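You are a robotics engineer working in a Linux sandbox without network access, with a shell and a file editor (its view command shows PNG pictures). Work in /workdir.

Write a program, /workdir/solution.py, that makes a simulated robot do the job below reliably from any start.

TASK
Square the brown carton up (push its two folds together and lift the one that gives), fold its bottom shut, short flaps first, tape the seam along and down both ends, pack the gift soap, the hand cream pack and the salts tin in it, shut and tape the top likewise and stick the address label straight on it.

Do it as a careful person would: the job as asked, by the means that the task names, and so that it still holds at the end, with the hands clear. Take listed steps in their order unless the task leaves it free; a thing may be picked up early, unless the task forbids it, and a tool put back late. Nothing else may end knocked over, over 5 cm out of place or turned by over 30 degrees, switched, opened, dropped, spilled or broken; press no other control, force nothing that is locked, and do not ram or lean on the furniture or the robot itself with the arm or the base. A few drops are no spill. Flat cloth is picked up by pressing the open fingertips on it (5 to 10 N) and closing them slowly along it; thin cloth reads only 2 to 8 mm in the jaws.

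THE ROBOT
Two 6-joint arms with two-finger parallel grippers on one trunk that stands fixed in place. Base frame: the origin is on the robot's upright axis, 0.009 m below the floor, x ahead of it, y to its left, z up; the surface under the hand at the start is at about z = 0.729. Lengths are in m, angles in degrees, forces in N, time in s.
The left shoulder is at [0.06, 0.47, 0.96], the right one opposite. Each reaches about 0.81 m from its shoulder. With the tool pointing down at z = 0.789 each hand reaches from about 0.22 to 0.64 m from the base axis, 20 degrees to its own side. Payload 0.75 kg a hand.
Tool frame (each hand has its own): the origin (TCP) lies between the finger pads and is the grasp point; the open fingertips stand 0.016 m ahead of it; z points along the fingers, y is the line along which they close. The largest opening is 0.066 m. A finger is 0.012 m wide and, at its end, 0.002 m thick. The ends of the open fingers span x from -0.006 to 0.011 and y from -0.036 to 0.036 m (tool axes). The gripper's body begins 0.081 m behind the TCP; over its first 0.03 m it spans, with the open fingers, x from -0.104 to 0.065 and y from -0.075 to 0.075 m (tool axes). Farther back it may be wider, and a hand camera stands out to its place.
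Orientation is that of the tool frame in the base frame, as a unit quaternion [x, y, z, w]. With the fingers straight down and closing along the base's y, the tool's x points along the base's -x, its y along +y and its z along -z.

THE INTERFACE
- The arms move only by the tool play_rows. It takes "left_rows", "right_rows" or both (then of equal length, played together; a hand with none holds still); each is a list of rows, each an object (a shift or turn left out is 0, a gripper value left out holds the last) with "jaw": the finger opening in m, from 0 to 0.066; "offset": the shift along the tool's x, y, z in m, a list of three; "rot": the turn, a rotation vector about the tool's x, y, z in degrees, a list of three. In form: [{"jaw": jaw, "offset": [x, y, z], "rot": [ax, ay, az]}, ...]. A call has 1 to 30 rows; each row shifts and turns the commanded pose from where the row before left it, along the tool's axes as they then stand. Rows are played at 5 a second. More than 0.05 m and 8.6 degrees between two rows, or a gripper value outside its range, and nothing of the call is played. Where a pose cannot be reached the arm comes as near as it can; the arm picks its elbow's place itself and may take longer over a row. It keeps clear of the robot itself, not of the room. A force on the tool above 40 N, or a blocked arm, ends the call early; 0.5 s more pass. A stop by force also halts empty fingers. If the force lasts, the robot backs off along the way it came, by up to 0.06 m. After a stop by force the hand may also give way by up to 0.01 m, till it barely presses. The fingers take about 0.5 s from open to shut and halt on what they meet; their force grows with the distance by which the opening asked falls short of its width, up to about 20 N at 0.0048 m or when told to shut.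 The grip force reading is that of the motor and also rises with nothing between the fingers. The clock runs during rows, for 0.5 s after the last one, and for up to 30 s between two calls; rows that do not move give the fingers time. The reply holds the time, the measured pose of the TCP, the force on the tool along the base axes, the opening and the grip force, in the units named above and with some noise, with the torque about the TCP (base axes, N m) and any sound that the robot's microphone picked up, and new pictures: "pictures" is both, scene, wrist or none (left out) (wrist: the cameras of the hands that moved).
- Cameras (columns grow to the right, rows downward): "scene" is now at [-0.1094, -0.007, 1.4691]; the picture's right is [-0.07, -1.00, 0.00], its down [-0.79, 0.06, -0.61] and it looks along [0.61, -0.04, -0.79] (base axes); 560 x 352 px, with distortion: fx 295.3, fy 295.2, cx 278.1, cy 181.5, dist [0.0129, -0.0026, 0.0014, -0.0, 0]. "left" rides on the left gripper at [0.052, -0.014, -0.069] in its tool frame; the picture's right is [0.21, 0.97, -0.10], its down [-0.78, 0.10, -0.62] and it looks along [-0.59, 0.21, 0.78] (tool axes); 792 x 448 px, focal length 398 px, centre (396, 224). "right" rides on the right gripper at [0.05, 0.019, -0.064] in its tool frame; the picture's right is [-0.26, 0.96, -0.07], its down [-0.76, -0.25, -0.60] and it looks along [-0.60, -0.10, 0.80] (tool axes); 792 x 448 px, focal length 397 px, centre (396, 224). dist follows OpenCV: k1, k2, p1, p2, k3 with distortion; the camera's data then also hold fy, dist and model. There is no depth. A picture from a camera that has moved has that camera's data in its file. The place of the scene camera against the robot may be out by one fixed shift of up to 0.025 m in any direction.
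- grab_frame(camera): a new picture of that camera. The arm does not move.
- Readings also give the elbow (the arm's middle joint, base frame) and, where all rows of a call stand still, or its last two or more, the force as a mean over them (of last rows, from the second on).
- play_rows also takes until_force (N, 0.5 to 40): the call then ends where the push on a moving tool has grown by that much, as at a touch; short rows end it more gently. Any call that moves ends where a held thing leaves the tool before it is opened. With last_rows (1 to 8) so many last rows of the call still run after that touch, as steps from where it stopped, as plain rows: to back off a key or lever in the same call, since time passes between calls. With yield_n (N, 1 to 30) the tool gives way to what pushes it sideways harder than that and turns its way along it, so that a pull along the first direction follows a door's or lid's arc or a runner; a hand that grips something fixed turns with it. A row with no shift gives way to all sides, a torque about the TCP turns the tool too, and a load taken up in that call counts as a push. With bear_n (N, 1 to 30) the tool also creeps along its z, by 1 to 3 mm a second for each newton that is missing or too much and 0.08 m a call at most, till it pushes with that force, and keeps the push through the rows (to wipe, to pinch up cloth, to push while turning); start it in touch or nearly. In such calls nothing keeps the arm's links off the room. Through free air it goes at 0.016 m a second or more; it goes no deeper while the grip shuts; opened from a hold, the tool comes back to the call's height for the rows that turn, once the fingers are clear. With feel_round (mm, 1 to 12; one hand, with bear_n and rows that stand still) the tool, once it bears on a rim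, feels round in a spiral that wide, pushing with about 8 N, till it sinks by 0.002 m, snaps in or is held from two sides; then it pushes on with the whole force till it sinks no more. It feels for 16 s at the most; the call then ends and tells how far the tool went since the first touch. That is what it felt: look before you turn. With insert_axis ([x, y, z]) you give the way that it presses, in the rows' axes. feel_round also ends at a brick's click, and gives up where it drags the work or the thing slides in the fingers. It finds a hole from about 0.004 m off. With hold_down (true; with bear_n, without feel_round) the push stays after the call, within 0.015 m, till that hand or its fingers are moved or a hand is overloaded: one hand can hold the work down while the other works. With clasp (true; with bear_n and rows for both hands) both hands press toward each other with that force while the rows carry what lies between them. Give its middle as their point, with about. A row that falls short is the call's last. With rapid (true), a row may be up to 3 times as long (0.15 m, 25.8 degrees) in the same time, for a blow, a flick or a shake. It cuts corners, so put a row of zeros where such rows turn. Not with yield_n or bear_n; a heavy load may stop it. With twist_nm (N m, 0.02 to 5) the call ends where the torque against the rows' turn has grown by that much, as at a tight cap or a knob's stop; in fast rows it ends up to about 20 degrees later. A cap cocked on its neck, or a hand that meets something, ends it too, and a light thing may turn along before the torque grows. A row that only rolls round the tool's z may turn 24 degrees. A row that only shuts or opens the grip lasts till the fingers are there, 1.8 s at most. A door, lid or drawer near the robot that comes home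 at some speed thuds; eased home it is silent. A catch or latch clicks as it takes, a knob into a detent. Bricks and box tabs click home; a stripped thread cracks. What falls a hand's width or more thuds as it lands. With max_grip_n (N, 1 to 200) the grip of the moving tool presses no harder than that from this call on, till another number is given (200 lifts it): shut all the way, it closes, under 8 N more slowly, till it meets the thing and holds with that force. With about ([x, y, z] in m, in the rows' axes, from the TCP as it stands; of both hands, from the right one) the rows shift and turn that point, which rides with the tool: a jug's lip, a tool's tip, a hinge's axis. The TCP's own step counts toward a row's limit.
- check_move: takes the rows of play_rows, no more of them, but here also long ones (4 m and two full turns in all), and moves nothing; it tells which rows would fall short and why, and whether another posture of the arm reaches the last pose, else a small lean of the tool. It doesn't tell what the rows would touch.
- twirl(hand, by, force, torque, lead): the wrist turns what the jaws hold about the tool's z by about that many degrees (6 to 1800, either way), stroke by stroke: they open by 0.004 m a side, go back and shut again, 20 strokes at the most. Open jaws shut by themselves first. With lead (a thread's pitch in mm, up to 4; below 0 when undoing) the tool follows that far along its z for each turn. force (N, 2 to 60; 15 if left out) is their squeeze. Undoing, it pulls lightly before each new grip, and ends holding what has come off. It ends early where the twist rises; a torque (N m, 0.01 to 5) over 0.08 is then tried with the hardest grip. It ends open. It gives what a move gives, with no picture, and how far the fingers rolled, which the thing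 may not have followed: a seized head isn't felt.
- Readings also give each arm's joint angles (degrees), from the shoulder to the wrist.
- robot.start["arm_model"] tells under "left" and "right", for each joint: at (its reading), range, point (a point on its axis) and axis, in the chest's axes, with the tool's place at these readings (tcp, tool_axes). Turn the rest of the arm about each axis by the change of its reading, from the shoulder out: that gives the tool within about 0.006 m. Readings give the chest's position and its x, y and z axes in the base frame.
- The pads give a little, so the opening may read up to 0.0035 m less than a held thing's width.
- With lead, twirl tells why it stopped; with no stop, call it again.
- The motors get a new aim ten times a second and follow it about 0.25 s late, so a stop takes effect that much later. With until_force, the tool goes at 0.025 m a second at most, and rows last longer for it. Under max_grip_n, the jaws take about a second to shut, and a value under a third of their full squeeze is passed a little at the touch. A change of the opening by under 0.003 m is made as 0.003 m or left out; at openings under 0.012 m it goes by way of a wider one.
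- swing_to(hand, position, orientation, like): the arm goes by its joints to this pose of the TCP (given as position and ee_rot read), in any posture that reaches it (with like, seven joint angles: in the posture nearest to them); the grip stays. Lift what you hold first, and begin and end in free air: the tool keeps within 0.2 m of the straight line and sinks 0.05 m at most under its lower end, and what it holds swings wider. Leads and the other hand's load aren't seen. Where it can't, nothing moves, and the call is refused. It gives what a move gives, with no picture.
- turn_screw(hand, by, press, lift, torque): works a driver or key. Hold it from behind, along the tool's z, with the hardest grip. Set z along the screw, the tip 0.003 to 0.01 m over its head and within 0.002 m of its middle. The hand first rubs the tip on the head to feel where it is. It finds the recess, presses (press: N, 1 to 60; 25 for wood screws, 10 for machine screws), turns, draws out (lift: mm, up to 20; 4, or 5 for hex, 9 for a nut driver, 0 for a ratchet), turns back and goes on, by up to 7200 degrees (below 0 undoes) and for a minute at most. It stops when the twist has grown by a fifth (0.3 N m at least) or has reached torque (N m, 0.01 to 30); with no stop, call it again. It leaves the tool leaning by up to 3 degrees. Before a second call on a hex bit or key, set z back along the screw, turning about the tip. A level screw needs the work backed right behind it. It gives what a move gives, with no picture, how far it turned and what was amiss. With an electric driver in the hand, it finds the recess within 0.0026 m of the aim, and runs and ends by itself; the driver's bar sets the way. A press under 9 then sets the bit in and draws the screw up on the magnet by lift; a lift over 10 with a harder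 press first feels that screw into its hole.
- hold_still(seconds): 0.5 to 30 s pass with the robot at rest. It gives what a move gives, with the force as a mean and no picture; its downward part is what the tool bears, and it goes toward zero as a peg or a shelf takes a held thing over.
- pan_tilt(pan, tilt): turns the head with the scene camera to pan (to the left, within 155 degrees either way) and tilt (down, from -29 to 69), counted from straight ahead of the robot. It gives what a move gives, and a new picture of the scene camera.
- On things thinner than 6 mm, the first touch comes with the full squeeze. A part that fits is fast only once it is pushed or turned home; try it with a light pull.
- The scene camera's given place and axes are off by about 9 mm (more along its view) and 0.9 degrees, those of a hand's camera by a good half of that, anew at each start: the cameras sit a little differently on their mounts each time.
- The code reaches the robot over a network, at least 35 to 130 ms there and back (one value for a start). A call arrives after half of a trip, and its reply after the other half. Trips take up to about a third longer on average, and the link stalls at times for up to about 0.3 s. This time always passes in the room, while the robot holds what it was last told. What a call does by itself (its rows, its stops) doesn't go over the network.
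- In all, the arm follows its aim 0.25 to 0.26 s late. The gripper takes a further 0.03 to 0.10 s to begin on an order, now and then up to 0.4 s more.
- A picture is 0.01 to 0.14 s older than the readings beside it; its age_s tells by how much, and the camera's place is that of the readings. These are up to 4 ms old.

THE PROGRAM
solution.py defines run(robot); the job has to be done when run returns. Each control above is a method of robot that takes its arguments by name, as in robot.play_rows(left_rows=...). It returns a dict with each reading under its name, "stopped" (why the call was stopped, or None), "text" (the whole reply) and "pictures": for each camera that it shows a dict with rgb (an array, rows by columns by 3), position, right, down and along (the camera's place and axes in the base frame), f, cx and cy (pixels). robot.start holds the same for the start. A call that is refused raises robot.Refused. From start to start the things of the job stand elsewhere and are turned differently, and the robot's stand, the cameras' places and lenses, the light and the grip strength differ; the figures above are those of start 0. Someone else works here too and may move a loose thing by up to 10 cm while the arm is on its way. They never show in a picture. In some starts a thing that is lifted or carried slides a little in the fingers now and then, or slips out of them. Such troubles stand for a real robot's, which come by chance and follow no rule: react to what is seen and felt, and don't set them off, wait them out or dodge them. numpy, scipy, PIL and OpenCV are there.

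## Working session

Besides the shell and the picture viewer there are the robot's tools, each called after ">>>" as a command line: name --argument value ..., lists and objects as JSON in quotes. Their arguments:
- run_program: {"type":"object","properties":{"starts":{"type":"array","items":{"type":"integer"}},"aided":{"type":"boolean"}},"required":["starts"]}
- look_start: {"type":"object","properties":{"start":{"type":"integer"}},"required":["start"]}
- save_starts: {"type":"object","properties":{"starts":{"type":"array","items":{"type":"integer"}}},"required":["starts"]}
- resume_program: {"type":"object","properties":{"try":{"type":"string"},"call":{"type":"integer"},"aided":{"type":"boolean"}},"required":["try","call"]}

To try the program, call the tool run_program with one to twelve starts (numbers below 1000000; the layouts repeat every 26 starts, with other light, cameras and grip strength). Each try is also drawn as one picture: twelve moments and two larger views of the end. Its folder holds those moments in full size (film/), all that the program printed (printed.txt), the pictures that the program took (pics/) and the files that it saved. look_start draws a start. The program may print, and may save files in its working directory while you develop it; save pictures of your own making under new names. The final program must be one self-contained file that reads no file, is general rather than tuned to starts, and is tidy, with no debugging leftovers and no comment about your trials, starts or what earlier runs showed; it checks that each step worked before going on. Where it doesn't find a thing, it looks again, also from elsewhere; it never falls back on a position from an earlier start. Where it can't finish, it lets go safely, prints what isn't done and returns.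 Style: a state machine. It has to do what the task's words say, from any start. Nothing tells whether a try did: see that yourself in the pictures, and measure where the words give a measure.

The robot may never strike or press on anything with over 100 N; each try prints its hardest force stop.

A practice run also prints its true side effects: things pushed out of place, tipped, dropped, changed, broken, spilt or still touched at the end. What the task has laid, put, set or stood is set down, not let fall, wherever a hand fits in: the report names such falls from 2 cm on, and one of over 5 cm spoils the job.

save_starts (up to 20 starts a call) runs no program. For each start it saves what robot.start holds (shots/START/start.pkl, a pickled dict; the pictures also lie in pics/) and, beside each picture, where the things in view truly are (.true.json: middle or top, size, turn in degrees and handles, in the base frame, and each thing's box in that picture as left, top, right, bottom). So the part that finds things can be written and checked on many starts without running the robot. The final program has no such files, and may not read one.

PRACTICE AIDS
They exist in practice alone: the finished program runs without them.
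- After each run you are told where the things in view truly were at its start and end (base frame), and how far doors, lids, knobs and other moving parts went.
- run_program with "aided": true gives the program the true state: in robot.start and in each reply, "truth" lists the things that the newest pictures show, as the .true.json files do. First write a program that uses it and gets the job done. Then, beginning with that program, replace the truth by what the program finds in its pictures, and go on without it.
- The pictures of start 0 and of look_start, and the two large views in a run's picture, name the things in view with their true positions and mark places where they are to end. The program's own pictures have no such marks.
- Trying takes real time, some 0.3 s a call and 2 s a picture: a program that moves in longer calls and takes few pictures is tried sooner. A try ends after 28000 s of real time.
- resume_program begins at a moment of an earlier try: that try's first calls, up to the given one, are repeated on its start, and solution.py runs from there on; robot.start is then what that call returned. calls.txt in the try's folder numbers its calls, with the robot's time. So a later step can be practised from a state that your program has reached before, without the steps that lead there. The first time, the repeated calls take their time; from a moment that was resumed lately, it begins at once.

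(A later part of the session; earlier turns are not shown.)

```bash
cd /workdir && sed -n 1,520p solution.py
```

```text
"""Makes up a gift parcel: squares, closes and tapes a carton, packs it, shuts it and labels it."""
import collections
import contextlib
import copy
import functools
import itertools
import math

import cv2
import numpy as np
from scipy import ndimage, optimize, sparse, spatial
from scipy.sparse.csgraph import connected_components
from scipy.spatial.transform import Rotation

# ---------------------------------------------------------------- geometry

EX, EY, EZ = np.eye(3)


class Trouble(Exception):
    """A step cannot go on as it is."""


class Unseen(Trouble):
    """A thing is not found in the pictures."""


def vec(*values):
    return np.array(values, float)


def unit(v):
    return np.asarray(v, float) / np.linalg.norm(v)


def sin(degrees):
    return math.sin(math.radians(degrees))


def cos(degrees):
    return math.cos(math.radians(degrees))


def wrap(degrees, period=360.0):
    return (degrees + period / 2) % period - period / 2


def heading(v):
    return math.degrees(math.atan2(v[1], v[0]))


def level(degrees):
    return vec(cos(degrees), sin(degrees), 0)


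def lean(toward, degrees):
    """Straight down, tipped toward a level direction."""
    return toward * sin(degrees) - EZ * cos(degrees)


def spin(vector):
    """Rotation matrix of a rotation vector in degrees."""
    return cv2.Rodrigues(np.radians(np.asarray(vector, float)))[0]


def turn(axis, degrees):
    return spin(unit(axis) * degrees)


def rotvec(R):
    return np.degrees(Rotation.from_matrix(R).as_rotvec())


def pose(p=(0, 0, 0), R=np.eye(3)):
    T = np.eye(4)
    T[:3, :3], T[:3, 3] = R, p
    return T


def inverse(T):
    return pose(-T[:3, :3].T @ T[:3, 3], T[:3, :3].T)


def apply(T, points):
    return np.asarray(points, float) @ T[:3, :3].T + T[:3, 3]


def shifted(T, by):
    return pose(T[:3, 3] + by, T[:3, :3])


def between(A, B, share, point=(0, 0, 0)):
    """A pose on the way from A to B, on which a point that rides with them goes straight."""
    R = A[:3, :3] @ spin(rotvec(A[:3, :3].T @ B[:3, :3]) * share)
    return placed((1 - share) * apply(A, point) + share * apply(B, point), R, point)


def placed(p, R, point):
    """The pose with axes R that has its own point at p."""
    return pose(p - R @ np.asarray(point, float), R)


def tool_axes(fingers, closing):
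    """Tool orientation from the way the fingers point and the line they close along."""
    z = unit(fingers)
    y = unit(closing - z * np.dot(closing, z))
    return np.column_stack([np.cross(y, z), y, z])


def box(xs, ys, zs):
    return np.array(list(itertools.product(xs, ys, zs)), float)


# ---------------------------------------------------------------- the arms

SIDE = {"left": 1.0, "right": -1.0}
OTHER = {"left": "right", "right": "left"}
UPPER_ARM, UPPER_BEND, FOREARM, HAND = math.hypot(0.3, 0.06), math.atan2(0.06, 0.3), 0.3, 0.2
JOINT_RANGE = np.array([[-175, 175], [-104, 70], [2, 178], [-175, 175], [-105, 126], [-175, 175]], float)
JOINT_DRAG = vec(0.12, 0.55, 0.35, 0.15, 0.26, 0.22)  # degrees by which friction holds a joint back
JOINT_GIVE = vec(0.75, 0.2, 0.25, 1.5, 0.7, 5.0)  # degrees that a joint gives for each N m
USUAL_POSTURE = vec(0, 0, 90, 0, 120, 0)
TIP = vec(0, 0, 0.016)
OPEN = 0.066
NO_PUSH = np.zeros(3)
FINGER = np.vstack([box((-0.007, 0.012), (0, 0.003), [0.017]), box((-0.03, 0.036), [0], [-0.068]),
                    box((-0.014, 0.034), [0.04], [-0.068])])
GRIPPER = [box((-0.022, 0.022), (-0.076, 0.076), (-0.068, -0.098)),
           box((-0.11, 0.02), (-0.024, 0.024), (-0.096, -0.13)),
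           box((0.02, 0.072), (-0.04, 0.04), (-0.06, -0.11))]
LINK_END = np.vstack([box(*[(-0.025, 0.025)] * 3), 0.043 * np.eye(3), -0.043 * np.eye(3)])


def shoulder(hand):
    return vec(0.06, 0.47 * SIDE[hand], 0.9602)


def linkage(hand, q):
    """Tool pose, joint axes and a point on each axis, for six joint angles."""
    s = -SIDE[hand]
    waist = turn(EZ, s * q[0])
    fore = waist @ turn(EY, q[1] + q[2])
    rolled = fore @ turn(EZ, s * q[3])
    R = rolled @ turn(EY, q[4]) @ turn(EZ, s * q[5])
    elbow = shoulder(hand) + waist @ turn(EY, q[1]) @ vec(0.06, 0, 0.3)
    wrist = elbow + FOREARM * fore[:, 2]
    axes = np.array([s * EZ, waist[:, 1], waist[:, 1], s * fore[:, 2], rolled[:, 1], s * R[:, 2]])
    return pose(wrist + HAND * R[:, 2], R), axes, np.array([shoulder(hand)] * 2 + [elbow] + [wrist] * 3)


def forward(hand, q):
    return linkage(hand, q)[0]


def postures(hand, T, margin=0.0):
    """The sets of joint angles (elbow up) that reach a tool pose."""
    s = -SIDE[hand]
    w = T[:3, 3] - HAND * T[:3, 2] - shoulder(hand)
    d = np.linalg.norm(w)
    if not 0.1 < d < UPPER_ARM + FOREARM - 0.003:
        return []
    slant = math.atan2(math.hypot(w[0], w[1]), w[2])
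    upper = slant - math.acos((UPPER_ARM ** 2 + d * d - FOREARM ** 2) / (2 * UPPER_ARM * d))
    fore = slant + math.acos((FOREARM ** 2 + d * d - UPPER_ARM ** 2) / (2 * FOREARM * d))
    arm = [s * heading(w), math.degrees(upper - UPPER_BEND), math.degrees(fore - upper + UPPER_BEND)]
    M = (turn(EZ, heading(w)) @ turn(EY, math.degrees(fore))).T @ T[:3, :3]
    bend = math.degrees(math.acos(np.clip(M[2, 2], -1, 1)))
    a, b = heading(M[:, 2]), heading((-M[2, 0], M[2, 1]))
    both = vec(*arm, s * a, bend, s * b), vec(*arm, s * wrap(a + 180), -bend, s * wrap(b + 180))
    return [q for q in both if joint_margin(q) > margin]


def joint_margin(q):
    return min((q - JOINT_RANGE[:, 0]).min(), (JOINT_RANGE[:, 1] - q).min())


def trunk_gap(T):
    """How far the gripper's body is from the plate that the arms stand on."""
    return (apply(T, np.vstack(GRIPPER))[:, ::2] - (0.18, 0.835)).max(1).min()


def within_reach(hand, T, point=TIP, reach=0.58):
    """The pose, leant about a point of the tool toward the shoulder as far as the arm needs it."""
    p = apply(T, point)
    for _ in range(90):
        wrist = T[:3, 3] - HAND * T[:3, 2]
        if np.linalg.norm(wrist - shoulder(hand)) < reach:
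            break
        T = placed(p, turn(np.cross(wrist - p, shoulder(hand) - p), 1) @ T[:3, :3], point)
    return T


def joint_sag(hand, q, push):
    """How far each joint gives under the arm's weight and the tool's push (force and torque)."""
    T, axes, points = linkage(hand, q)
    masses = (0.7, points[2], 2), (1.5, points[3], 3), (1.0, points[3] + 0.1 * T[:3, 2], 6), (-1.0, points[3], 3)
    weight = sum(m * np.cross(axes, p - points)[:, 2] * (np.arange(6) < n) for m, p, n in masses)
    torque = np.cross(axes, T[:3, 3] - points) @ push[:3] + axes @ push[3:]
    return -weight * vec(0, 1.36, 0.9, 5, 2.5, 0) - JOINT_GIVE * torque


class Arm:
    """What is known of one arm: its readings, its aim and the command that leads it there."""

    def __init__(self, hand, reading):
        self.hand = hand
        self.zero = np.zeros(6)  # true joint angles less the readings
        self.base = np.eye(4)  # how the whole arm leans about its shoulder
        self.drag, self.push, self.trim = np.zeros((3, 6))
        self.read(reading)
        self.jaw = self.opening
        self.restart()

    def read(self, reply):
        hand = self.hand
        self.read_joints = np.delete(np.array(reply[hand + "_joint angles"], float), 2)  # the third of seven is fixed
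        self.read_pose = pose(reply[hand + "_position"], Rotation.from_quat(reply[hand + "_ee_rot"]).as_matrix())
        self.opening = reply[hand + "_opening"]

    def restart(self):
        """Takes the place where the arm stands for its aim."""
        self.aim, self.aim_joints = self.pose, self.joints
        self.drag, self.push = np.zeros((2, 6))
        self.halted()

    def halted(self):
        """After a stop, the robot's own command is the one that just carries the arm where it stands."""
        self.command = forward(self.hand, self.read_joints - joint_sag(self.hand, self.joints, np.zeros(6)))

    @property
    def joints(self):
        return self.read_joints + self.zero

    @property
    def pose(self):
        return self.misreading(self.read_joints) @ self.read_pose

    def holds(self, width):
        return self.jaw == 0 and self.opening > width

    def reach(self, q):
        return self.base @ forward(self.hand, q)

    def posture(self, T, like):
        options = postures(self.hand, inverse(self.base) @ T)
        if not options:
            raise Trouble(f"the {self.hand} arm cannot reach {np.round(T[:3, 3], 3)}")
        return min(options, key=lambda q: np.abs(q - like).sum())

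    def misreading(self, read_joints):
        """Takes the tool, and all that rides on it, from where it is read to where it is."""
        return self.reach(read_joints + self.zero) @ inverse(forward(self.hand, read_joints))

    def parts(self):
        """The fingers, the gripper's body and the links, each as the corners of a convex body."""
        T = self.pose
        parts = [(FINGER + self.opening / 2 * EY) * (1, side, 1) for side in (-1, 1)] + GRIPPER
        joints = [apply(T, -0.1 * EZ), *apply(self.base, linkage(self.hand, self.joints)[2][[3, 2, 1]])]
        return [apply(T, part) for part in parts] + [np.vstack([a + LINK_END, b + LINK_END])
                                                     for a, b in zip(joints, joints[1:])]

    def lead(self, q):
        """The joint angles to command so that the joints come to rest at q."""
        self.drag = np.clip(self.drag + 4 * (q - self.aim_joints), -JOINT_DRAG, JOINT_DRAG)
        self.aim, self.aim_joints = self.reach(q), q
        return q - self.zero + self.drag + self.trim - joint_sag(self.hand, q, self.push)

    def plan(self, path):
        """The joint angles from the present aim on through the poses."""
        plan = [self.aim_joints]
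        for T in path:
            plan.append(self.posture(T, plan[-1]))
        return np.array(plan)

    def haste(self, plan):
        """Each step of a plan as a share of the longest that is played in one row."""
        tools = Rotation.from_matrix([forward(self.hand, q)[:3, :3] for q in plan])
        return np.maximum(np.abs(np.diff(plan, axis=0)).max(1) / 14,
                          np.degrees((tools[:-1].inv() * tools[1:]).magnitude()) / 7.1)

    def row(self, q, push):
        self.push = push
        step = inverse(self.command) @ forward(self.hand, self.lead(q))
        step = between(np.eye(4), step,
                       1 / max(1, np.linalg.norm(step[:3, 3]) / 0.049, np.linalg.norm(rotvec(step[:3, :3])) / 8.5))
        self.command = self.command @ step
        return {"offset": step[:3, 3].tolist(), "rot": rotvec(step[:3, :3]).tolist()}


class Arms(dict):
    """Both arms, moved to absolute tool poses. Arguments for the hands are dicts by hand."""

    def __init__(self, robot):
        super().__init__({hand: Arm(hand, robot.start) for hand in SIDE})
        self.robot = robot
        self.heard = ""

    def call(self, control, **arguments):
        try:
            reply = getattr(self.robot, control)(**arguments)
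        except self.robot.Refused as refusal:
            raise Trouble(str(refusal)) from refusal
        for hand, arm in self.items():
            if hand + "_position" in reply:
                arm.read(reply)
        self.heard += str(reply.get("heard") or "")
        return reply

    def wait(self, seconds):
        self.call("hold_still", seconds=seconds)

    def swing(self, hand, T, like=USUAL_POSTURE):
        """A move through free air, after which the command is known afresh."""
        arm = copy.copy(self[hand])
        arm.trim = np.zeros(6)
        q = arm.lead(arm.posture(T, like))
        arm.command = forward(hand, q)
        arm.read(self.call("swing_to", hand=hand, position=arm.command[:3, 3].tolist(),
                           like=np.insert(q, 2, 0).tolist(),
                           orientation=Rotation.from_matrix(arm.command[:3, :3]).as_quat().tolist()))
        self[hand] = arm

    def play(self, paths, jaws=None, push=None, **options):
        """Plays one pose a row, or slower where a joint would race, while each tool's push goes to its new value."""
        count = max(map(len, paths.values()))
        plans = {hand: self[hand].plan(list(path) + [path[-1]] * (count - len(path))) for hand, path in paths.items()}
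        parts = 1 + np.max([self[hand].haste(plan) for hand, plan in plans.items()], axis=0).astype(int)
        moments = np.concatenate([k + np.arange(1, n + 1) / n for k, n in enumerate(parts)])
        steps = {}
        for hand, plan in plans.items():
            start, goal = self[hand].push, np.r_[(push or {}).get(hand, self[hand].push), NO_PUSH][:6]
            steps[hand] = [(vec(*[np.interp(t, range(count + 1), q) for q in plan.T]),
                            start + (goal - start) * t / count) for t in moments]
        for first in range(0, len(moments), 30):
            rows = {hand + "_rows": [self[hand].row(*step) for step in steps[hand][first:first + 30]] for hand in paths}
            for hand, width in (jaws or {}).items():
                if width != self[hand].jaw:
                    rows[hand + "_rows"][0]["jaw"] = self[hand].jaw = float(width)
            reply = self.call("play_rows", **rows, **options)
            stop = reply["stopped"] or next((key for key in reply if "out of reach" in key), None)
            if stop:
                for hand in SIDE:
                    if hand in paths:
                        self[hand].restart()
                    elif reply["stopped"]:
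                        self[hand].halted()
                raise Trouble(stop)

    def move(self, goals, speed=0.12, turning=35.0, point=(0, 0, 0), least=1, **options):
        """Goes straight to a pose, or through a list of poses in step with the other hand."""
        goals = {hand: [g] if isinstance(g, np.ndarray) else list(g) for hand, g in goals.items()}
        at = {hand: self[hand].aim for hand in goals}
        paths = {hand: [] for hand in goals}
        for k in range(max(map(len, goals.values()))):
            to = {hand: g[min(k, len(g) - 1)] for hand, g in goals.items()}
            steps = [inverse(at[hand]) @ to[hand] for hand in goals]
            seconds = max(max(np.linalg.norm(s[:3, 3]) / speed, np.linalg.norm(rotvec(s[:3, :3])) / turning)
                          for s in steps)
            count = max(least, math.ceil(5 * seconds - 1e-6))
            for hand in goals:
                paths[hand] += [between(at[hand], to[hand], (i + 1) / count, point) for i in range(count)]
            at = to
        self.play(paths, **options)

    def glide(self, goals, like=None, pace=5.0, **options):
        """Goes to a pose by the joints, in the posture nearest to like.

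        It swings through a straight wrist, where rows may stray."""
        ends = {hand: self[hand].posture(T, (like or {}).get(hand, USUAL_POSTURE)) for hand, T in goals.items()}
        for hand, end in ends.items():
            self[hand].trim = np.zeros(6)
            if np.abs(np.linspace(self[hand].aim_joints[4], end[4])).min() < 12:
                with contextlib.suppress(Trouble):
                    self.swing(hand, goals[hand], end)
        count = max(math.ceil(np.linalg.norm(q - self[hand].aim_joints) / pace) for hand, q in ends.items()) + 1
        self.play({hand: [self[hand].reach(q) for q in np.linspace(self[hand].aim_joints, end, count + 1)[1:]]
                   for hand, end in ends.items()}, **options)
        for hand, end in ends.items():
            if np.abs(self[hand].joints - end).max() > 1.8:
                self.swing(hand, goals[hand], end)

    def press(self, push, rows=4):
        """Changes the push of the tools where they are."""
        self.play({hand: [self[hand].aim] * rows for hand in push}, push=push)

    def grip(self, hand, width, rows=1, **options):
        self[hand].jaw = width
        self.call("play_rows", **{hand + "_rows": [{"jaw": float(width)}] * rows}, **options)
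        return self[hand].opening

    def settle(self, ways, tolerance=0.0015):
        """Comes to the aims along the same short ways again, trimming the commands till the tools arrive there."""
        for _ in range(6):
            off = [self[hand] for hand in ways if (np.abs(self[hand].pose - self[hand].aim)[:3, 3] > tolerance).any()]
            if not off:
                break
            for arm in off:
                arm.trim = arm.trim + 0.8 * (arm.aim_joints - arm.joints)
            self.move({arm.hand: [shifted(arm.aim, -ways[arm.hand]), arm.aim] for arm in off}, least=3)


# ---------------------------------------------------------------- the cameras and their calibration

SURVEY_POSTURES = [[10, -5, 105, 5, 80, -50], [40, 25, 70, 0, 55, -135], [70, 35, 70, -50, 75, -145],
                   [70, 45, 55, -60, 75, -95], [60, -10, 135, -90, 25, -85], [80, 10, 115, -60, 80, -15],
                   [60, 35, 50, 5, 100, 35], [55, 0, 115, 10, 40, 55], [15, 0, 125, 80, 20, 105],
                   [30, 35, 75, 60, 80, 30]]
# How far the joints' zeros, a hand camera's mount and the arm's lean, and the scene camera's mount, may be out.
ARM_SPREAD = vec(0.5, 0.5, 0.5, 2.5, 2.5, 2.5, 0.003, 0.003, 0.005, 0.3, 0.3, 0.3, 0.5, 0.5)
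HEAD_SPREAD = vec(0.008, 0.008, 0.012, 0.8, 0.8, 0.8)


class View:
    """A picture without lens distortion, and the place of its camera."""

    def __init__(self, camera, picture, joints=None):
        self.camera, self.joints = camera, joints
        fx, fy = picture["f"], picture.get("fy", picture["f"])
        self.lens = np.array([[fx, 0, picture["cx"]], [0, fy, picture["cy"]], [0, 0, 1]])
        self.rgb = np.ascontiguousarray(picture["rgb"])
        if "dist" in picture:
            self.rgb = cv2.undistort(self.rgb, self.lens, np.array(picture["dist"], float))
        axes = np.column_stack([picture["right"], picture["down"], picture["along"]])
        self.given = self.place = pose(picture["position"], Rotation.from_matrix(axes).as_matrix())

    def project(self, points):
        seen = apply(inverse(self.place), points) @ self.lens.T
        return seen[..., :2] / np.maximum(seen[..., 2:], 0.01)

    def directions(self, pixels):
        return (np.reshape(pixels, (-1, 2)) - self.lens[:2, 2]) / np.diag(self.lens)[:2]

    def cover(self, bodies):
        """Which pixels show one of the convex bodies."""
        mask = np.zeros(self.rgb.shape[:2], np.uint8)
        for body in bodies:
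            depth = apply(inverse(self.place), body)[:, 2:] - 0.012
            ahead = depth[:, 0] > 0
            if ahead.any():
                share = depth[ahead, None] / (depth[ahead, None] - depth[~ahead])
                corners = np.vstack([body[ahead], *(body[ahead, None] * (1 - share) + body[~ahead] * share)])
                cv2.fillConvexPoly(mask, cv2.convexHull(np.round(self.project(corners)).astype(np.int32)), 1)
        return mask

    def shows(self, points):
        """Which points are in the picture and not behind the robot."""
        pixels = self.project(points).astype(np.float32)
        hidden = cv2.remap(self.hidden, pixels[None], None, cv2.INTER_NEAREST, borderValue=1)[0]
        return (hidden == 0) & (apply(inverse(self.place), points)[:, 2] > 0.02)

    def slopes(self):
        """How brightness and two colour ratios change along the columns and along the rows."""
        logs = np.log(cv2.GaussianBlur(self.rgb.astype(np.float32), (0, 0), 0.7) + 25)
        channels = logs @ np.float32([[0.33, 0.33, 0.33], [2, -2, 0], [0.75, 0.75, -1.5]]).T
        return [cv2.Sobel(channels, -1, *order, scale=0.125) * (self.hidden == 0)[..., None]
                for order in ((1, 0), (0, 1))]

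    def tint(self, hue, width):
        """How strongly each pixel has a hue."""
        h, s, v = cv2.split(cv2.cvtColor(self.rgb.astype(np.float32), cv2.COLOR_RGB2HSV))
        return s * v / (v + 40) * np.clip(2 - 2 * np.abs(wrap(h - hue)) / width, 0, 1)

    def darkness(self):
        return 1 - np.minimum(self.rgb.mean(2, dtype=np.float32) / 160, 1)

    def flatten(self, image, plane, size, step):
        """The image as it lies on the x-y plane of a pose: x along the columns, the origin in the middle."""
        x, y = np.meshgrid(*[np.arange(-s / 2, s / 2 + step / 2, step) for s in size])
        pixels = self.project(apply(plane, np.dstack([x, y, 0 * x]))).astype(np.float32)
        return cv2.remap(image, pixels[..., 0], pixels[..., 1], cv2.INTER_LINEAR)


def landmarks(view, mask, table):
    """Distinct spots of a picture, found as it is and as seen from above: directions and descriptors."""
    grey = cv2.cvtColor(view.rgb, cv2.COLOR_RGB2GRAY)
    sift = cv2.SIFT_create(1500, contrastThreshold=0.012)
    plane, size, step = pose((0.55, 0, table), turn(EX, 180)), vec(0.8, 1.4), 0.001
    top_mask = cv2.erode((view.flatten(mask * 255, plane, size, step) == 255).astype(np.uint8), np.ones((9, 9)))
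    spots, looks = sift.detectAndCompute(grey, mask)
    top_grey = view.flatten(cv2.GaussianBlur(grey, (0, 0), 0.7), plane, size, step)
    top_spots, top_looks = sift.detectAndCompute(top_grey, top_mask)
    pixels = [s.pt for s in spots]
    pixels += [view.project(apply(plane, [*(vec(*s.pt) * step - size / 2), 0])) for s in top_spots]
    looks = np.vstack([np.zeros((0, 128), np.float32)] + [d for d in (looks, top_looks) if d is not None])
    return view.directions(pixels), np.sqrt(looks / looks.sum(1, keepdims=True))


def chain_landmarks(found):
    """Matches landmarks across the pictures; gives each sighting's picture, direction, point and descriptor."""
    first = np.cumsum([0] + [len(directions) for directions, _ in found])
    links = []
    for i, j in itertools.combinations([k for k, (directions, _) in enumerate(found) if len(directions) > 20], 2):
        alike = found[i][1] @ found[j][1].T
        a, b = np.arange(len(alike)), alike.argmax(1)
        best, mutual = alike[a, b], alike.max(0)[b] == alike[a, b]
        alike[a, b] = 0
        sure = mutual & (1 - best < 0.6 * (1 - alike.max(1)))
        a, b = a[sure], b[sure]
        if len(a) >= 20:
            agree = cv2.findEssentialMat(found[i][0][a], found[j][0][b], np.eye(3), cv2.RANSAC, 0.999, 0.003)[1]
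            if agree is not None and agree.sum() >= 18:
                links += list(np.c_[a + first[i], b + first[j]][agree.ravel() > 0])
    if len(links) < 500:
        raise Trouble("the pictures have too little in common to calibrate the arms")
    graph = sparse.coo_matrix((np.ones(len(links)), np.transpose(links)), shape=(first[-1],) * 2)
    point = connected_components(graph, directed=False)[1]
    kept = np.bincount(point)[point] >= 3
    picture = np.repeat(np.arange(len(found)), np.diff(first))
    directions, looks = map(np.vstack, zip(*found))
    return picture[kept], directions[kept], np.unique(point[kept], return_inverse=True)[1], looks[kept]


def gather(shape, index, values):
    total = np.zeros(tuple(shape) + values.shape[1:])
    np.add.at(total, index, values)
    return total


def bundle_adjust(places, spread, picture, direction, point):
```

```bash
cd /workdir && sed -n 520,1130p solution.py | cut -c1-200 | head -c 29500
```

```text
def bundle_adjust(places, spread, picture, direction, point):
    """Fits the landmarks and the parameters of places(), which gives all camera poses, to the sightings.

    Gives the parameters, and for each sighting its landmark's place and whether that is sound."""
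    x = np.zeros(len(spread))
    V = places(x)
    n, m = len(V), point.max() + 1
    rays = np.einsum("nij,nj->ni", V[picture, :3, :3], np.c_[direction, np.ones(len(point))])
    rays /= np.linalg.norm(rays, axis=1, keepdims=True)
    across = np.eye(3) - 0.999 * rays[:, :, None] * rays[:, None, :]
    X = np.linalg.solve(gather([m], point, across),
                        gather([m], point, across @ (V[picture, :3, 3] + 0.4 * rays)[..., None]))
    for scale in (30, 20, 10, 5, 3, 2, 1, 1, 0.7, 0.7):
        back = np.linalg.inv(places(x))
        D = np.array([(back @ places(x + d))[:, [0, 1, 2, 2, 0, 1], [3, 3, 3, 1, 2, 0]].ravel()
                      for d in np.eye(len(x)) * 1e-4]).T / 1e-4
        seen = (back[picture, :3, :3] @ X[point])[..., 0] + back[picture, :3, 3]
        depth = np.maximum(seen[:, 2:], 0.03)
        miss = 400 * (direction - seen[:, :2] / depth)
        error = np.linalg.norm(miss, axis=1)
        weight = ((seen[:, 2] > 0.03) / (1 + (error / scale) ** 2) ** 0.75)[:, None, None]
        J = np.concatenate([np.tile(np.eye(2), (len(point), 1, 1)), -(seen[:, :2] / depth)[..., None]], 2)
        J *= weight * 400 / depth[..., None]
        by_view = np.concatenate([-J, np.cross(J, seen[:, None])], 2)
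        by_point = J @ back[picture, :3, :3]
        view_t, point_t, miss = by_view.transpose(0, 2, 1), by_point.transpose(0, 2, 1), miss[..., None] * weight
        doubt = np.linalg.inv(gather([m], point, point_t @ by_point) + 30 * np.eye(3))
        pull = gather([m], point, point_t @ miss)
        W = gather([m, n], (point, picture), view_t @ by_point).reshape(m, 6 * n, 3)
        S = sparse.block_diag(gather([n], picture, view_t @ by_view)).toarray()
        S -= np.tensordot(W @ doubt, W, ([0, 2], [0, 2]))  # the normal equations without the landmarks
        g = gather([n], picture, view_t @ miss).ravel() - (W @ (doubt @ pull)).sum(0).ravel()
        step = np.linalg.solve(D.T @ S @ D / 10 + np.diag(spread ** -2.0), D.T @ g / 10 - x / spread ** 2)
        x, X = x + step, X + doubt @ (pull - ((D @ step) @ W)[..., None])
    if np.median(error) > 1.2:
        raise Trouble("the pictures do not agree on the arms' calibration")
    return x, X[point, :, 0], (error < 1.5) & (np.trace(doubt, axis1=1, axis2=2) < 0.004 ** 2)[point]


class Eyes:
    """Takes pictures whose cameras stand where the calibration puts them."""

    def __init__(self, arms):
        self.arms = arms
        self.mount = {camera: np.eye(4) for camera in ("left", "right", "scene")}  # true camera in the given one
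        self.on_tool = {}

    def place(self, view):
        view.place = view.given @ self.mount[view.camera]
        if view.camera in SIDE:
            view.place = self.arms[view.camera].misreading(view.joints) @ view.place
        return view.place

    def look(self, camera):
        picture = self.arms.call("grab_frame", camera=camera)["pictures"][camera]
        view = View(camera, picture, self.arms[camera].read_joints if camera in SIDE else None)
        self.place(view)
        view.hidden = view.cover([part for hand, arm in self.arms.items()
                                  for part in arm.parts()[:2 if hand == camera else None]])
        return view

    def calibrate(self, views, scene, table):
        """Finds the joints' zeros, the arms' lean and the cameras' mounts from the views. Gives the landmarks."""
        arms, masks = self.arms, {}
        for hand in SIDE:
            usual = np.median([v.rgb.max(2) for v in views if v.camera == hand], axis=0).astype(np.uint8)
            masks[hand] = cv2.erode((cv2.medianBlur(usual, 15) > 0.4 * np.percentile(usual, 70)).astype(np.uint8),
                                    np.ones((17, 17)))

        def places(x):
            for hand, own in zip(SIDE, x.reshape(2, -1)):
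                arms[hand].zero, self.mount[hand] = own[:6], pose(own[6:9], spin(own[9:12]))
                arms[hand].base = placed(shoulder(hand), spin([*own[12:], 0]), shoulder(hand))
            return np.array([self.place(view) for view in views])

        *sightings, looks = chain_landmarks([landmarks(view, masks[view.camera], table) for view in views])
        x, points, sound = bundle_adjust(places, np.tile(ARM_SPREAD, 2), *sightings)
        places(x)
        for view in views:
            arm = arms[view.camera]
            self.on_tool[arm.hand] = inverse(arm.reach(view.joints + arm.zero)) @ view.place
        for arm in arms.values():
            arm.aim, arm.aim_joints = arm.pose, arm.joints
        self.calibrate_scene(scene, table, points[sound], looks[sound])
        return points[sound]

    def calibrate_scene(self, view, table, points, looks):
        directions, own = landmarks(view, np.ones(view.rgb.shape[:2], np.uint8), table)
        pixels = directions * np.diag(view.lens)[:2] + view.lens[:2, 2]
        alike, x = own @ looks.T, np.zeros(6)

        def misfit(x):
            self.mount["scene"] = pose(x[:3], spin(x[3:]))
            self.place(view)
            miss = view.project(points[b]) - pixels[a]
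            return np.r_[(miss / np.sqrt(1 + (miss ** 2).sum(1, keepdims=True) * (3 / window) ** 2)).ravel(),
                         x / HEAD_SPREAD]

        for window in (25, 10, 5, 3):
            near = alike * (spatial.distance.cdist(pixels, view.project(points)) < window)
            a = np.flatnonzero(near.max(1) > 0.88)
            b = near.argmax(1)[a]
            x = optimize.least_squares(misfit, x, x_scale=HEAD_SPREAD).x
        misfit(x)


# ---------------------------------------------------------------- fitting shapes to pictures
# A shape is a list of prisms; a prism is its two end polygons, as an array of 2 x corners x 3.

FAINT_EDGE = 0.035


def slab(T, xs, ys, zs):
    return apply(T, box(xs, ys, zs)[[[0, 4, 6, 2], [1, 5, 7, 3]]])


def brick(T, size):
    return slab(T, *np.outer(size, (-0.5, 0.5)))


def drum(T, centre, radius, zs, sides=24):
    around = np.linspace(0, 2 * math.pi, sides, endpoint=False)
    return apply(T, [np.c_[radius * np.cos(around), radius * np.sin(around), np.full(sides, z)] + centre for z in zs])


def faces(prism):
    """The outward normals and offsets of a prism's sides and, last, its ends."""
    low, high = prism
    points = np.vstack([low, low[:1], high[:1]])
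    normals = np.vstack([np.cross(np.roll(low, -1, 0) - low, high - low), (high - low)[:2]])
    outward = np.sign(((points - prism.mean((0, 1))) * normals).sum(1, keepdims=True))
    normals *= outward / np.linalg.norm(normals, axis=1, keepdims=True)
    return normals, (normals * points).sum(1)


def behind(shape, eye, points):
    """Which points the shape hides from the eye."""
    hidden = np.zeros(len(points), bool)
    for normals, offsets in map(faces, shape):
        rate = (points - eye) @ normals.T + 1e-12
        crossing = (offsets - 0.0004 - normals @ eye) / rate
        hidden |= np.where(rate < 0, crossing, 0).max(1) < np.where(rate > 0, crossing, 1).min(1)
    return hidden


def edge_pieces(shape, view, length=12):
    """Cuts the shape's edges into pieces of so many pixels.

    Gives those in sight, each as two corner numbers, the share of the way between them, and its span."""
    eye, edges, first = view.place[:3, 3], [], 0
    for prism in shape:
        n, (normals, offsets) = prism.shape[1], faces(prism)
        k, front = np.arange(n), (normals @ eye > offsets)[:n]
        rim = np.c_[k, (k + 1) % n]
        edges.append(first + np.vstack([rim, rim + n, np.c_[k, k + n][(n == 4) | (front != np.roll(front, 1))]]))
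        first += 2 * n
    edges, corners = np.vstack(edges), corners_of(shape)
    ends = corners[edges]
    size, pixels = (np.linalg.norm(pair[:, 1] - pair[:, 0], axis=1) for pair in (ends, view.project(ends)))
    counts = np.minimum(np.ceil(pixels / length), 16).astype(int) * ((size > 0.0045) | (pixels > 8))
    a, b = np.repeat(edges, counts, 0).T
    span = 1 / np.repeat(counts, counts)[:, None]
    share = (np.arange(len(a)) - np.repeat(np.cumsum(counts) - counts, counts) + 0.5)[:, None] * span
    points = corners[a] * (1 - share) + corners[b] * share
    seen = view.shows(points) & ~behind(shape, eye, points)
    return a[seen], b[seen], share[seen], span[seen]


def corners_of(shape):
    return np.vstack([prism.reshape(-1, 3) for prism in shape])


def edge_profiles(view, shape, changes, bins):
    """For each piece of edge: how the changes of the corners move it, and where across it the picture has edges.

    Both are in units of how far that piece may move."""
    a, b, share, span = edge_pieces(shape, view)
    if not len(a):
        return np.zeros((0, len(changes))), np.zeros((0, bins)), np.zeros(0)
    at = lambda corners, share: view.project(corners[..., a, :] * (1 - share) + corners[..., b, :] * share)
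    corners = corners_of(shape)
    middle, along = at(corners, share), at(corners, share + span / 2) - at(corners, share - span / 2)
    across = along[:, ::-1] * (1, -1) / (np.linalg.norm(along, axis=1, keepdims=True) + 1e-9)
    motion = ((at(corners + 0.01 * changes, share) - middle) * across).sum(2).T / 0.01
    leeway = np.maximum(np.linalg.norm(motion, axis=1, keepdims=True), 5)
    line = middle[:, None] + np.linspace(-2.5, 2.5, bins)[:, None] * (leeway * across)[:, None]
    pixels = (line + np.linspace(-0.4, 0.4, 5)[:, None, None, None] * along[:, None]).astype(np.float32)
    slope = sum(cv2.remap(image, part, None, cv2.INTER_LINEAR) * weight[:, None, None] for part in pixels
                for image, weight in zip(view.slopes, across.T / 5))
    power = (slope ** 2).sum(2)
    peaks = power / (power + FAINT_EDGE ** 2) * (power >= ndimage.maximum_filter1d(power, 3))
    return motion / leeway, peaks, leeway[:, 0]


def fit_shape(views, shape_of, guess, spread, scales=(1, 0.35, 0.1)):
    """Seeks the parameters, about so far from the guess, at which the shape's edges lie on those of the pictures.

    Gives them and the support: the share of the edges that the pictures bear out."""
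    random, x, spread, support = np.random.default_rng(0), vec(*guess), vec(*spread), 0.0
    for scale in scales:
        shape, bins = shape_of(x), 61 + int(100 * scale)
        changes = np.array([corners_of(shape_of(x + d)) - corners_of(shape)
                            for d in np.diag(0.01 * spread)]) * 100 * scale
        motion, peaks, leeway = map(np.concatenate, zip(*[edge_profiles(view, shape, changes, bins) for view in views]))
        if len(peaks) < 12:
            return x, 0.0
        rows, per_unit = np.arange(len(peaks)) * bins, (bins - 1) / 5
        best = np.vstack([0 * x, random.normal(0, 1, (1200, len(x))) * random.uniform(0.3, 1.1, (1200, 1))])
        for blur, stride in ((0.3, 0.4), (0.2, 0.2), (0.13, 0.1), (0.13, 0.03)):
            merit = ndimage.gaussian_filter1d(peaks, blur * per_unit) * blur * per_unit * 2.5
            merit = np.tanh(merit).ravel().astype(np.float32)
            for _ in range(3):
                steps = random.normal(0, stride, (200, len(x)))
                steps *= random.choice([0, 1, 1, 3], steps.shape, p=[0.5, 0.2, 0.2, 0.1])
                tried = np.vstack([best, best[random.integers(0, 20, 200)] + steps])
                place = np.clip((tried @ motion.T + 2.5) * per_unit + 0.5, 0, bins - 1).astype(int)
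                from_guess = (((x - guess) / spread + tried * scale) ** 2).sum(1)
                score = merit[rows + place].sum(1) - 0.002 * len(peaks) * from_guess
                best = tried[np.argsort(-score)[:20]]
        x = x + best[0] * scale * spread
        miss = (np.linspace(-2.5, 2.5, bins) - (motion @ best[0])[:, None]) * leeway[:, None]
        support = (peaks * (np.abs(miss) < 1.5)).max(1).mean()
    return x, support


# ---------------------------------------------------------------- the things

LONG, SHORT, TALL, FLAP, CARD, SLOT = 0.22, 0.15, 0.101, 0.0755, 0.0035, 0.003
FAR, LEFT, NEAR, RIGHT = range(4)
LOWER, UPPER = range(2)
SOAP, CREAM, TIN = "gift soap", "hand cream pack", "salts tin"
USUAL_SIZE = {SOAP: (0.084, 0.052, 0.032), CREAM: (0.1, 0.036, 0.034), TIN: (0.052, 0.052, 0.045)}
HUE = {SOAP: (278, 55), CREAM: (52, 22), TIN: (175, 55), "gun": (0, 28)}
BOARD_SIZE, TRAY_SIZE, LABEL_SIZE = vec(0.33, 0.27, 0.008), vec(0.16, 0.26, 0.012), vec(0.114, 0.076, 0.0005)
GUN_ON_BOARD, LABEL_ON_BOARD = pose((-0.002, 0.075, 0.033)), pose((0.0055, -0.07, 0.079))
# In the tape gun's frame, x points to its nose and y toward the roll.
ROLLER, ROLLER_RADIUS = vec(0.141, -0.050, 0), 0.0123
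ROLL, ROLL_RADIUS = vec(0.036, 0.009, 0), 0.0543
HANDLE, HANDLE_SIZE, HANDLE_ROUNDING = vec(-0.0875, -0.018, 0), vec(0.129, 0.0216, 0.032), 0.0048


class Block:
    """A thing that stands level, as the box round it."""

    def __init__(self, place, size, lying=False):
        self.place, self.size, self.lying = place, vec(*size), lying

    @property
    def middle(self):
        return self.place[:3, 3]

    def gap(self, points):
        """How far the nearest of the points is from it, seen from above; below zero within it."""
        beyond = np.abs(apply(inverse(self.place), np.atleast_2d(points)))[:, :2] - self.size[:2] / 2
        return (np.linalg.norm(np.maximum(beyond, 0), axis=1) + np.minimum(beyond.max(1), 0)).min()


class Carton:
    """The carton's walls and flaps. Its x runs along the long walls and its z along the tube."""

    def __init__(self, place, angle, flaps=np.zeros((2, 4))):
        self.place, self.angle = place, angle
        self.flaps = np.array(flaps, float)  # how far each is folded in, by end and side

    @property
    def middle(self):
        return self.place[:3, 3]

    @property
    def upright(self):
        return self.place[2, 2] > 0.5

    @property
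    def shut(self):
        return self.flaps[UPPER, [LEFT, RIGHT]].min() > 65

    def sheared(self, angle, corner):
        """The carton at another angle, with its first crease at a given place."""
        other = Carton(self.place, angle, self.flaps)
        return Carton(shifted(self.place, corner - other.corners()[0]), angle, self.flaps)

    def resting_on(self, height):
        return Carton(shifted(self.place, (height - corners_of(self.shape())[:, 2].min()) * EZ), self.angle, self.flaps)

    def corners(self):
        """The creases between the walls, half way along the tube; side k runs from corner k to the next."""
        across = SHORT / 2 * level(180 - self.angle)
        return apply(self.place, [a * LONG / 2 * EX + b * across for a, b in ((1, -1), (1, 1), (-1, 1), (-1, -1))])

    def hinge(self, side, end=UPPER):
        """The frame of a flap's hinge: x inward, z out of the tube."""
        a, b = self.corners()[[side, (side + 1) % 4]]
        inward, out = unit(np.cross(self.place[:3, 2], b - a)), self.place[:3, 2] * (2 * end - 1)
        height = TALL / 2 - CARD * (side in (NEAR, FAR))
        return pose((a + b) / 2 + height * out, np.column_stack([inward, np.cross(out, inward), out]))

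    def top(self):
        """The frame of the shut upper face."""
        return self.place @ pose((0, 0, TALL / 2 + CARD / 2))

    def shape(self):
        parts = []
        for side in range(4):
            half = (SHORT, LONG)[side % 2] / 2
            hinges = [self.hinge(side, end) for end in (LOWER, UPPER)]
            parts.append(slab(hinges[UPPER], (-CARD, 0), (-half, half),
                              (-np.linalg.norm((hinges[UPPER] - hinges[LOWER])[:3, 3]), 0)))
            parts += [slab(hinge @ pose(R=turn(EY, fold)), (-CARD, 0), (SLOT - half, half - SLOT), (0, FLAP))
                      for hinge, fold in zip(hinges, self.flaps[:, side])]
        return parts


def gun_shape(T):
    angles = np.radians(np.add.outer((0, 90, 180, 270), (10, 45, 80)).ravel())
    outward = np.c_[0 * angles, np.cos(angles), np.sin(angles)]
    section = HANDLE + np.sign(outward) * (HANDLE_SIZE / 2 - HANDLE_ROUNDING) + HANDLE_ROUNDING * outward
    return [apply(T, [section + end * HANDLE_SIZE * EX for end in (-0.5, 0.5)]),
            drum(T, ROLLER, ROLLER_RADIUS, (-0.0243, 0.0262), 12),
            drum(T, ROLL, ROLL_RADIUS, (-0.0234, 0.0248)), drum(T, ROLL, 0.0375, (0.02, 0.025)),
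            drum(T, ROLL, 0.0142, (0.02, 0.0285), 12)]


def board_shape(T):
    return [brick(T, BOARD_SIZE), slab(T, (-0.025, 0.0895), (-0.129, -0.011), (0.004, 0.077)),
            brick(T @ LABEL_ON_BOARD, LABEL_SIZE)]


def usual_sizes(name):
    """The length, width and height of one of the goods as it rests on each of its faces, the usual one first."""
    length, width, height = USUAL_SIZE[name]
    return [(length, width, height), (length, height, width), (width, height, length)][:2 if name == TIN else 3]


def good_shape(name, foot, size, lying=False):
    T = foot @ pose(size[2] / 2 * EZ)
    if name != TIN:
        return [brick(T, size)]
    if lying:
        return [drum(T @ pose(R=turn(EX, 90)), 0, size[2] / 2, (-size[1] / 2, size[1] / 2))]
    return [drum(T, 0, size[0] / 2, (-size[2] / 2, size[2] / 2))]


# ---------------------------------------------------------------- finding the things

def from_above(views, images, planes, size, step):
    """The mean of the views' images, each at its least over a stack of level planes, and where any view shows them."""
    clear = [view.flatten(np.float32(view.hidden == 0), planes[0], size, step) for view in views]
    images = [np.min([view.flatten(image, plane, size, step) for plane in planes], 0)
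              for view, image in zip(views, images)]
    return np.sum(np.multiply(images, clear), 0) / (sum(clear) + 1e-6), np.float32(sum(clear) > 0.5)


def patches(views, images, size, middle, extent, count=8):
    """Poses of a level box, in a field round a middle, at which the images stand out most from what is round it."""
    step, border = 0.003, np.hypot(*size[:2]) / 2 + 0.02
    field, reach = vec(*extent) + 2 * border, int(border / step)
    image, seen = from_above(views, images, [pose(middle + share * size[2] * EZ) for share in (0.5, -0.3)], field, step)
    y, x = np.mgrid[-reach:reach + 1, -reach:reach + 1] * step
    yaws, scores, found = np.arange(-90, 90, 10), [], []
    for yaw in yaws:
        beyond = np.maximum(np.abs(x * cos(yaw) + y * sin(yaw)) - size[0] / 2,
                            np.abs(y * cos(yaw) - x * sin(yaw)) - size[1] / 2)
        kernels = [np.float32(zone / zone.sum()) for zone in (beyond < 0, (beyond > 0.002) & (beyond < 0.015))]
        inside, outside = (cv2.filter2D(image, -1, k) / (cv2.filter2D(seen, -1, k) + doubt)
                           for k, doubt in zip(kernels, (0.3, 0.01)))
        scores.append((inside - outside)[reach:-reach, reach:-reach])
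    scores, (rows, columns) = np.array(scores), np.indices(scores[0].shape)
    least = max(0.03, 0.5 * scores.max())
    while scores.max() > least and len(found) < count:
        k, row, column = np.unravel_index(scores.argmax(), scores.shape)
        found.append(pose(middle + vec(*((vec(column, row) + reach) * step - field / 2), 0), turn(EZ, yaws[k])))
        alike, near = np.abs(wrap(yaws - yaws[k], 180)) < 25, np.hypot(rows - row, columns - column) * step < 0.015
        scores[alike[:, None, None] & near] = 0
    return found


def locate(views, shape_of, places, spread, rest=(), merit=lambda shape: 1.0):
    """The best fit of a thing that is shifted (x, y, z) and turned (about z) from one of the places.

    Gives its pose, the rest of its parameters and the support."""
    best = np.eye(4), vec(*rest), 0.0
    for place in places:
        moved = lambda x: pose(place[:3, 3] + x[:3], turn(EZ, x[3]) @ place[:3, :3])
        shape = lambda x: shape_of(moved(x), *x[4:])
        x, support = fit_shape(views, shape, (0, 0, 0, 0, *rest), spread)
        best = max(best, (moved(x), x[4:], support * merit(shape(x))), key=lambda fit: fit[2])
    return best


def filling(views, images, shape):
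    """How well the bright parts of the images fill the shape's outline and no more, from 0 to 1."""
    total, area = 0.0, 1.0
    for view, image in zip(views, images):
        inside = view.cover([corners_of(shape)]) > view.hidden
        near = view.cover([(corners_of(shape)[:, None] + box(*[(-0.015, 0.015)] * 3)).reshape(-1, 3)]) > view.hidden
        total += image[inside].sum() / math.sqrt((image[near] ** 2 + 0.03 ** 2).sum() + 1e-9)
        area += math.sqrt(inside.sum())
    return total / area


def around(place, reach, yaws, step=0.05):
    grid = np.arange(-4, 5) * step
    shifts = [vec(x, y, 0) for x in grid for y in grid if math.hypot(x, y) <= reach]
    return [pose(place[:3, 3] + shift, turn(EZ, yaw) @ place[:3, :3]) for shift in shifts for yaw in yaws]


def find_carton(views, like, places, rise=0.002):
    """The best fit of a carton that is about like the given one and near one of the places, and the support."""
    carton = lambda place, angle, *flaps: Carton(place, angle, (like.flaps[LOWER], flaps))
    give = 0.1 if like.angle < 3 else 4
    spread = 0.014, 0.014, rise, 4, give, *[0.1 if like.shut else give] * 4
    place, rest, support = locate(views, lambda *x: carton(*x).shape(), places, spread,
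                                  (like.angle, *like.flaps[UPPER]))
    return carton(place, *rest), support


def find_fold(views, carton, side):
    """How far one of the upper flaps is folded in; in a near tie, about as far as it was thought to be."""
    def shape(x):
        other = Carton(carton.place, carton.angle, carton.flaps)
        other.flaps[UPPER, side] = x[0]
        return other.shape()

    fits = [fit_shape(views, shape, [fold], [7], (1, 0.3)) for fold in range(-20, 121, 20)]
    return max(fits, key=lambda fit: fit[1] + 0.014 * (abs(fit[0][0] - carton.flaps[UPPER, side]) < 20))[0][0]


def find_flat_carton(views, table):
    """Seeks the flat carton by the dark slots between its flaps."""
    flat = Carton(pose(R=turn(EZ, 90) @ turn(EX, 90)), 2.0)
    lines = [cv2.morphologyEx(view.darkness(), cv2.MORPH_TOPHAT, np.ones((15, 15))) for view in views]
    slots = patches(views, lines, (FLAP, 0.006, 0), vec(0.44, 0, table + 0.01), (0.48, 0.44), 10)
    places = [T @ flat.place @ pose((SHORT / 2 - LONG / 2, -0.005, end * (TALL + FLAP) / 2)) for T in slots
              for end in (-1, 1)]
    return find_carton(views, flat, places, 0.006)


def find_gun(views, table):
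    handles = patches(views, [view.tint(*HUE["gun"]) for view in views], HANDLE_SIZE,
                      vec(0.42, -0.3, table + 0.035), (0.55, 0.6), 4)
    return locate(views, gun_shape, [T @ pose(R=turn(EZ, yaw)) @ pose(-HANDLE) for T in handles for yaw in (0, 180)],
                  (0.012, 0.012, 0.002, 4))


def find_held_gun(views, tool, in_hand):
    """The gun's pose in the hand, where it slides along the pads, droops and gives a little; and the support."""
    grip, before = GUN_GRASP[:3, 3], GUN_GRASP @ in_hand
    held = lambda x: inverse(GUN_GRASP) @ placed(grip + x[:3], spin(x[3:]), grip)
    fit = lambda guess: fit_shape(views, lambda x: gun_shape(tool @ held(x)), guess,
                                  (0.0025, 0.001, 0.0025, 1, 2.5, 3.5), (1, 0.35, 0.12, 0.04))
    best = fit(np.r_[apply(before, grip) - grip, rotvec(before[:3, :3])] * (1, 0.5, 1, 0.5, 1, 0.7))
    if best[1] < 0.62:
        guesses = itertools.product((-0.01, 0, 0.01), [0], (0, -0.011, -0.022, -0.032), [0], (0, 11, 23), [0])
        other = max(map(fit, guesses), key=lambda found: found[1])
        best = other if other[1] > best[1] + 0.05 else best
    return held(best[0]), best[1]


def find_tray(views, near):
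    places = patches(views, [view.darkness() for view in views], TRAY_SIZE, near, (0.12, 0.12))
    return locate(views, lambda T, *size: [brick(T, (*size, TRAY_SIZE[2]))], places,
                  (0.01, 0.01, 0.001, 4, 0.01, 0.015), TRAY_SIZE[:2])


def find_good(views, name, size, middle, extent, lying=False):
    """Seeks one of the goods, resting on a given face, in a field. Gives it as a block, and the support."""
    rise, tints = size[2] / 2 * EZ, [view.tint(*HUE[name]) for view in views]
    places = [shifted(T, -rise) for T in patches(views, tints, size, middle + rise, extent)]
    foot, size, support = locate(views, lambda T, *size: good_shape(name, T, size, lying), places,
                                 (0.005, 0.005, 0.002, 6, *(0.04 * vec(*size))), size,
                                 lambda shape: filling(views, tints, shape) ** 2)
    if name == TIN:
        size = size[[2, 1, 2] if lying else [0, 0, 2]]
    return Block(shifted(foot, size[2] / 2 * EZ), size, lying), support


def measure_good(views, close, name, good):
    """Fits one of the goods anew with the help of a close view. Gives it, and how well it fills its outline there."""
    shape = lambda T, *size: good_shape(name, shifted(T, -good.size[2] / 2 * EZ), (*size, good.size[2]), good.lying)
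    filled = functools.partial(filling, [close], [close.tint(*HUE[name])])
    usual = min(usual_sizes(name), key=lambda size: math.dist(size, good.size))
    place, size, _ = locate([*views, close], shape, around(good.place, 0.005, [0], 0.004),
                            (0.002, 0.002, 0.0005, 1, 0.002, 0.002),
                            usual[:2], lambda found: filled(found) ** 2)
    return Block(place, good.size if name == TIN else (*size, good.size[2]), good.lying), filled(shape(place, *size))


def find_label(views, top):
    whiteness = [np.float32(view.rgb.min(2)) / 255 for view in views]
    places = patches(views, whiteness, LABEL_SIZE, top[:3, 3], (0.14, 0.12), 4)
    return locate(views, lambda T: [brick(T, LABEL_SIZE)], places, (0.006, 0.006, 0.001, 5))


def shows_label(view, place):
    """Whether the picture is white all over a label's place."""
    return np.median(view.flatten(view.rgb.min(2), place, 0.6 * LABEL_SIZE[:2], 0.005)) > 185


def bare_length(views, carton):
    """How much of the seam, and of the end walls just below it, shows no tape."""
    top, bare = carton.top(), 0.0
    places = [top @ pose(x * EX) for x in np.linspace(-0.1, 0.1, 21)]
    places += [top @ pose((end * (LONG / 2 + CARD), 0, -depth), turn(EY, 90 * end)) for end in (-1, 1)
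               for depth in (0.011, 0.021, 0.031)]
    for place in places:
        contrasts = []
        for view, side in itertools.product(views, (-1, 1)):
            points = apply(place, np.outer(np.r_[-6:7:3, 42:55:3], side * 0.001 * EY))
            if unit((view.place - place)[:3, 3]) @ place[:3, 2] > 0.2 and view.shows(points).all():
                columns, rows = view.project(points).astype(int).T
                red, _, blue = np.log(view.rgb[rows, columns].T + 10.0)
                contrasts.append(abs(np.median((red - blue)[:5]) - np.median((red - blue)[5:])))
        bare += 0.01 * (max(contrasts, default=1.0) < 0.22)
    return bare


# ---------------------------------------------------------------- the job

BEST_REACHED = vec(0.39, -0.02, 0)
PIVOT_POSTURE = vec(50, 0, 140, 0, -30, 0)
GOODS_GRIP = 8.0
DESCENT = -0.012 * EZ
SHORT_FLAP_YAW, TAPING_YAW = -60.0, -22.0
WALL_GRASP = pose((0, -SHORT / 2 - CARD / 2, 0.047), tool_axes(-EZ, EY))
GUN_GRASP, GUN_WAY_OUT = pose((-0.036, -0.018, -0.006), tool_axes(lean(EX, 40), -EY)), vec(-0.012, 0, 0.066)
LABEL_PINCH, LABEL_PLACE = vec(-0.047, -0.02, 0), vec(0.01, -0.03, 0)
LEVEL_POSTURE = vec(0, 20, 130, -30, -75, 90)
GUN_WEIGHT, GUN_HOVER, GUN_BESIDE, TAPE_END = 3.5, 0.23 * EZ, (0, -0.2, 0.06), 0.041
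OUTER, INNER = 1, -1
# The fingertip's way over a flap: how far inward of its hinge and above it, and how hard it pushes.
FOLDING_PATH = ((-0.002, 0.058, 2), (0.014, 0.056, 5), (0.028, 0.05, 5.5), (0.04, 0.038, 5),
                (0.046, 0.02, 4), (0.054, 0.002, 4))
# For each of the goods: where the hand lets it go in the carton, which way the fingers slant and how much.
BERTHS = {TIN: (-0.064, -0.036, -129, 35), SOAP: (0.049, -0.016, -61, 25), CREAM: (-0.012, -0.016, -61, 25)}
STEPS = ("squaring the carton up", "shutting and taping its bottom", "packing the goods", "shutting and taping the top",
         "sticking the label on", "putting the tape gun back")
MOST_TROUBLES, MOST_VISITS, MOST_STRIPS = 16, 24, 3
AFTER_TROUBLE = {"tape": "take_gun", "take_good": "check_goods", "put_good": "check_goods", "lay_label": "press_label",
                 **dict.fromkeys(("square_up", "stand_up", "fold_short_flaps", "fold_long_flaps",
                                  "hold_shut", "turn_over"), "review")}


def rest_pose(hand):
    return pose((0.3, 0.55 * SIDE[hand], 1.05), tool_axes(-EZ, EY))


def fingertip(hand, which):
    """The tip of an open hand's finger that is farther from (OUTER) or nearer to (INNER) the other hand."""
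    return TIP + which * SIDE[hand] * OPEN / 2 * EY


def facing(hand, inward, slant):
    return tool_axes(lean(inward, slant), -SIDE[hand] * inward)


def out_of_tube(grasp):
    """The way back from a pinch of the lying tube's upper wall; the hand tips up to clear the trunk."""
    return [grasp @ pose(-back * EZ, turn(EX, -tilt))
            for tilt, back in ((8, -0.002), (19, 0.025), (27, 0.06), (30, 0.11))]


def at_flap(hand, hinge, inward, up, along=0.0, slant=28.0):
    """The inner fingertip at a place in the frame of a flap's hinge, with the hand leaning away from the carton
```

```bash
cd /workdir && grep -n "^# ---" solution.py; wc src/*
```

```text
15:# ---------------------------------------------------------------- geometry
114:# ---------------------------------------------------------------- the arms
402:# ---------------------------------------------------------------- the cameras and their calibration
626:# ---------------------------------------------------------------- fitting shapes to pictures
745:# ---------------------------------------------------------------- the things
862:# ---------------------------------------------------------------- finding the things
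1036:# ---------------------------------------------------------------- the job
   113    334   2605 src/10_geometry.py
   283   1737  13858 src/20_arms.py
   220   1497  12535 src/30_eyes.py
   117    844   6174 src/35_fitting.py
    85    511   3856 src/40_things.py
   190   1497  10891 src/45_finding.py
   957   5808  53015 src/60_job.py
  1965  12228 102934 total
```

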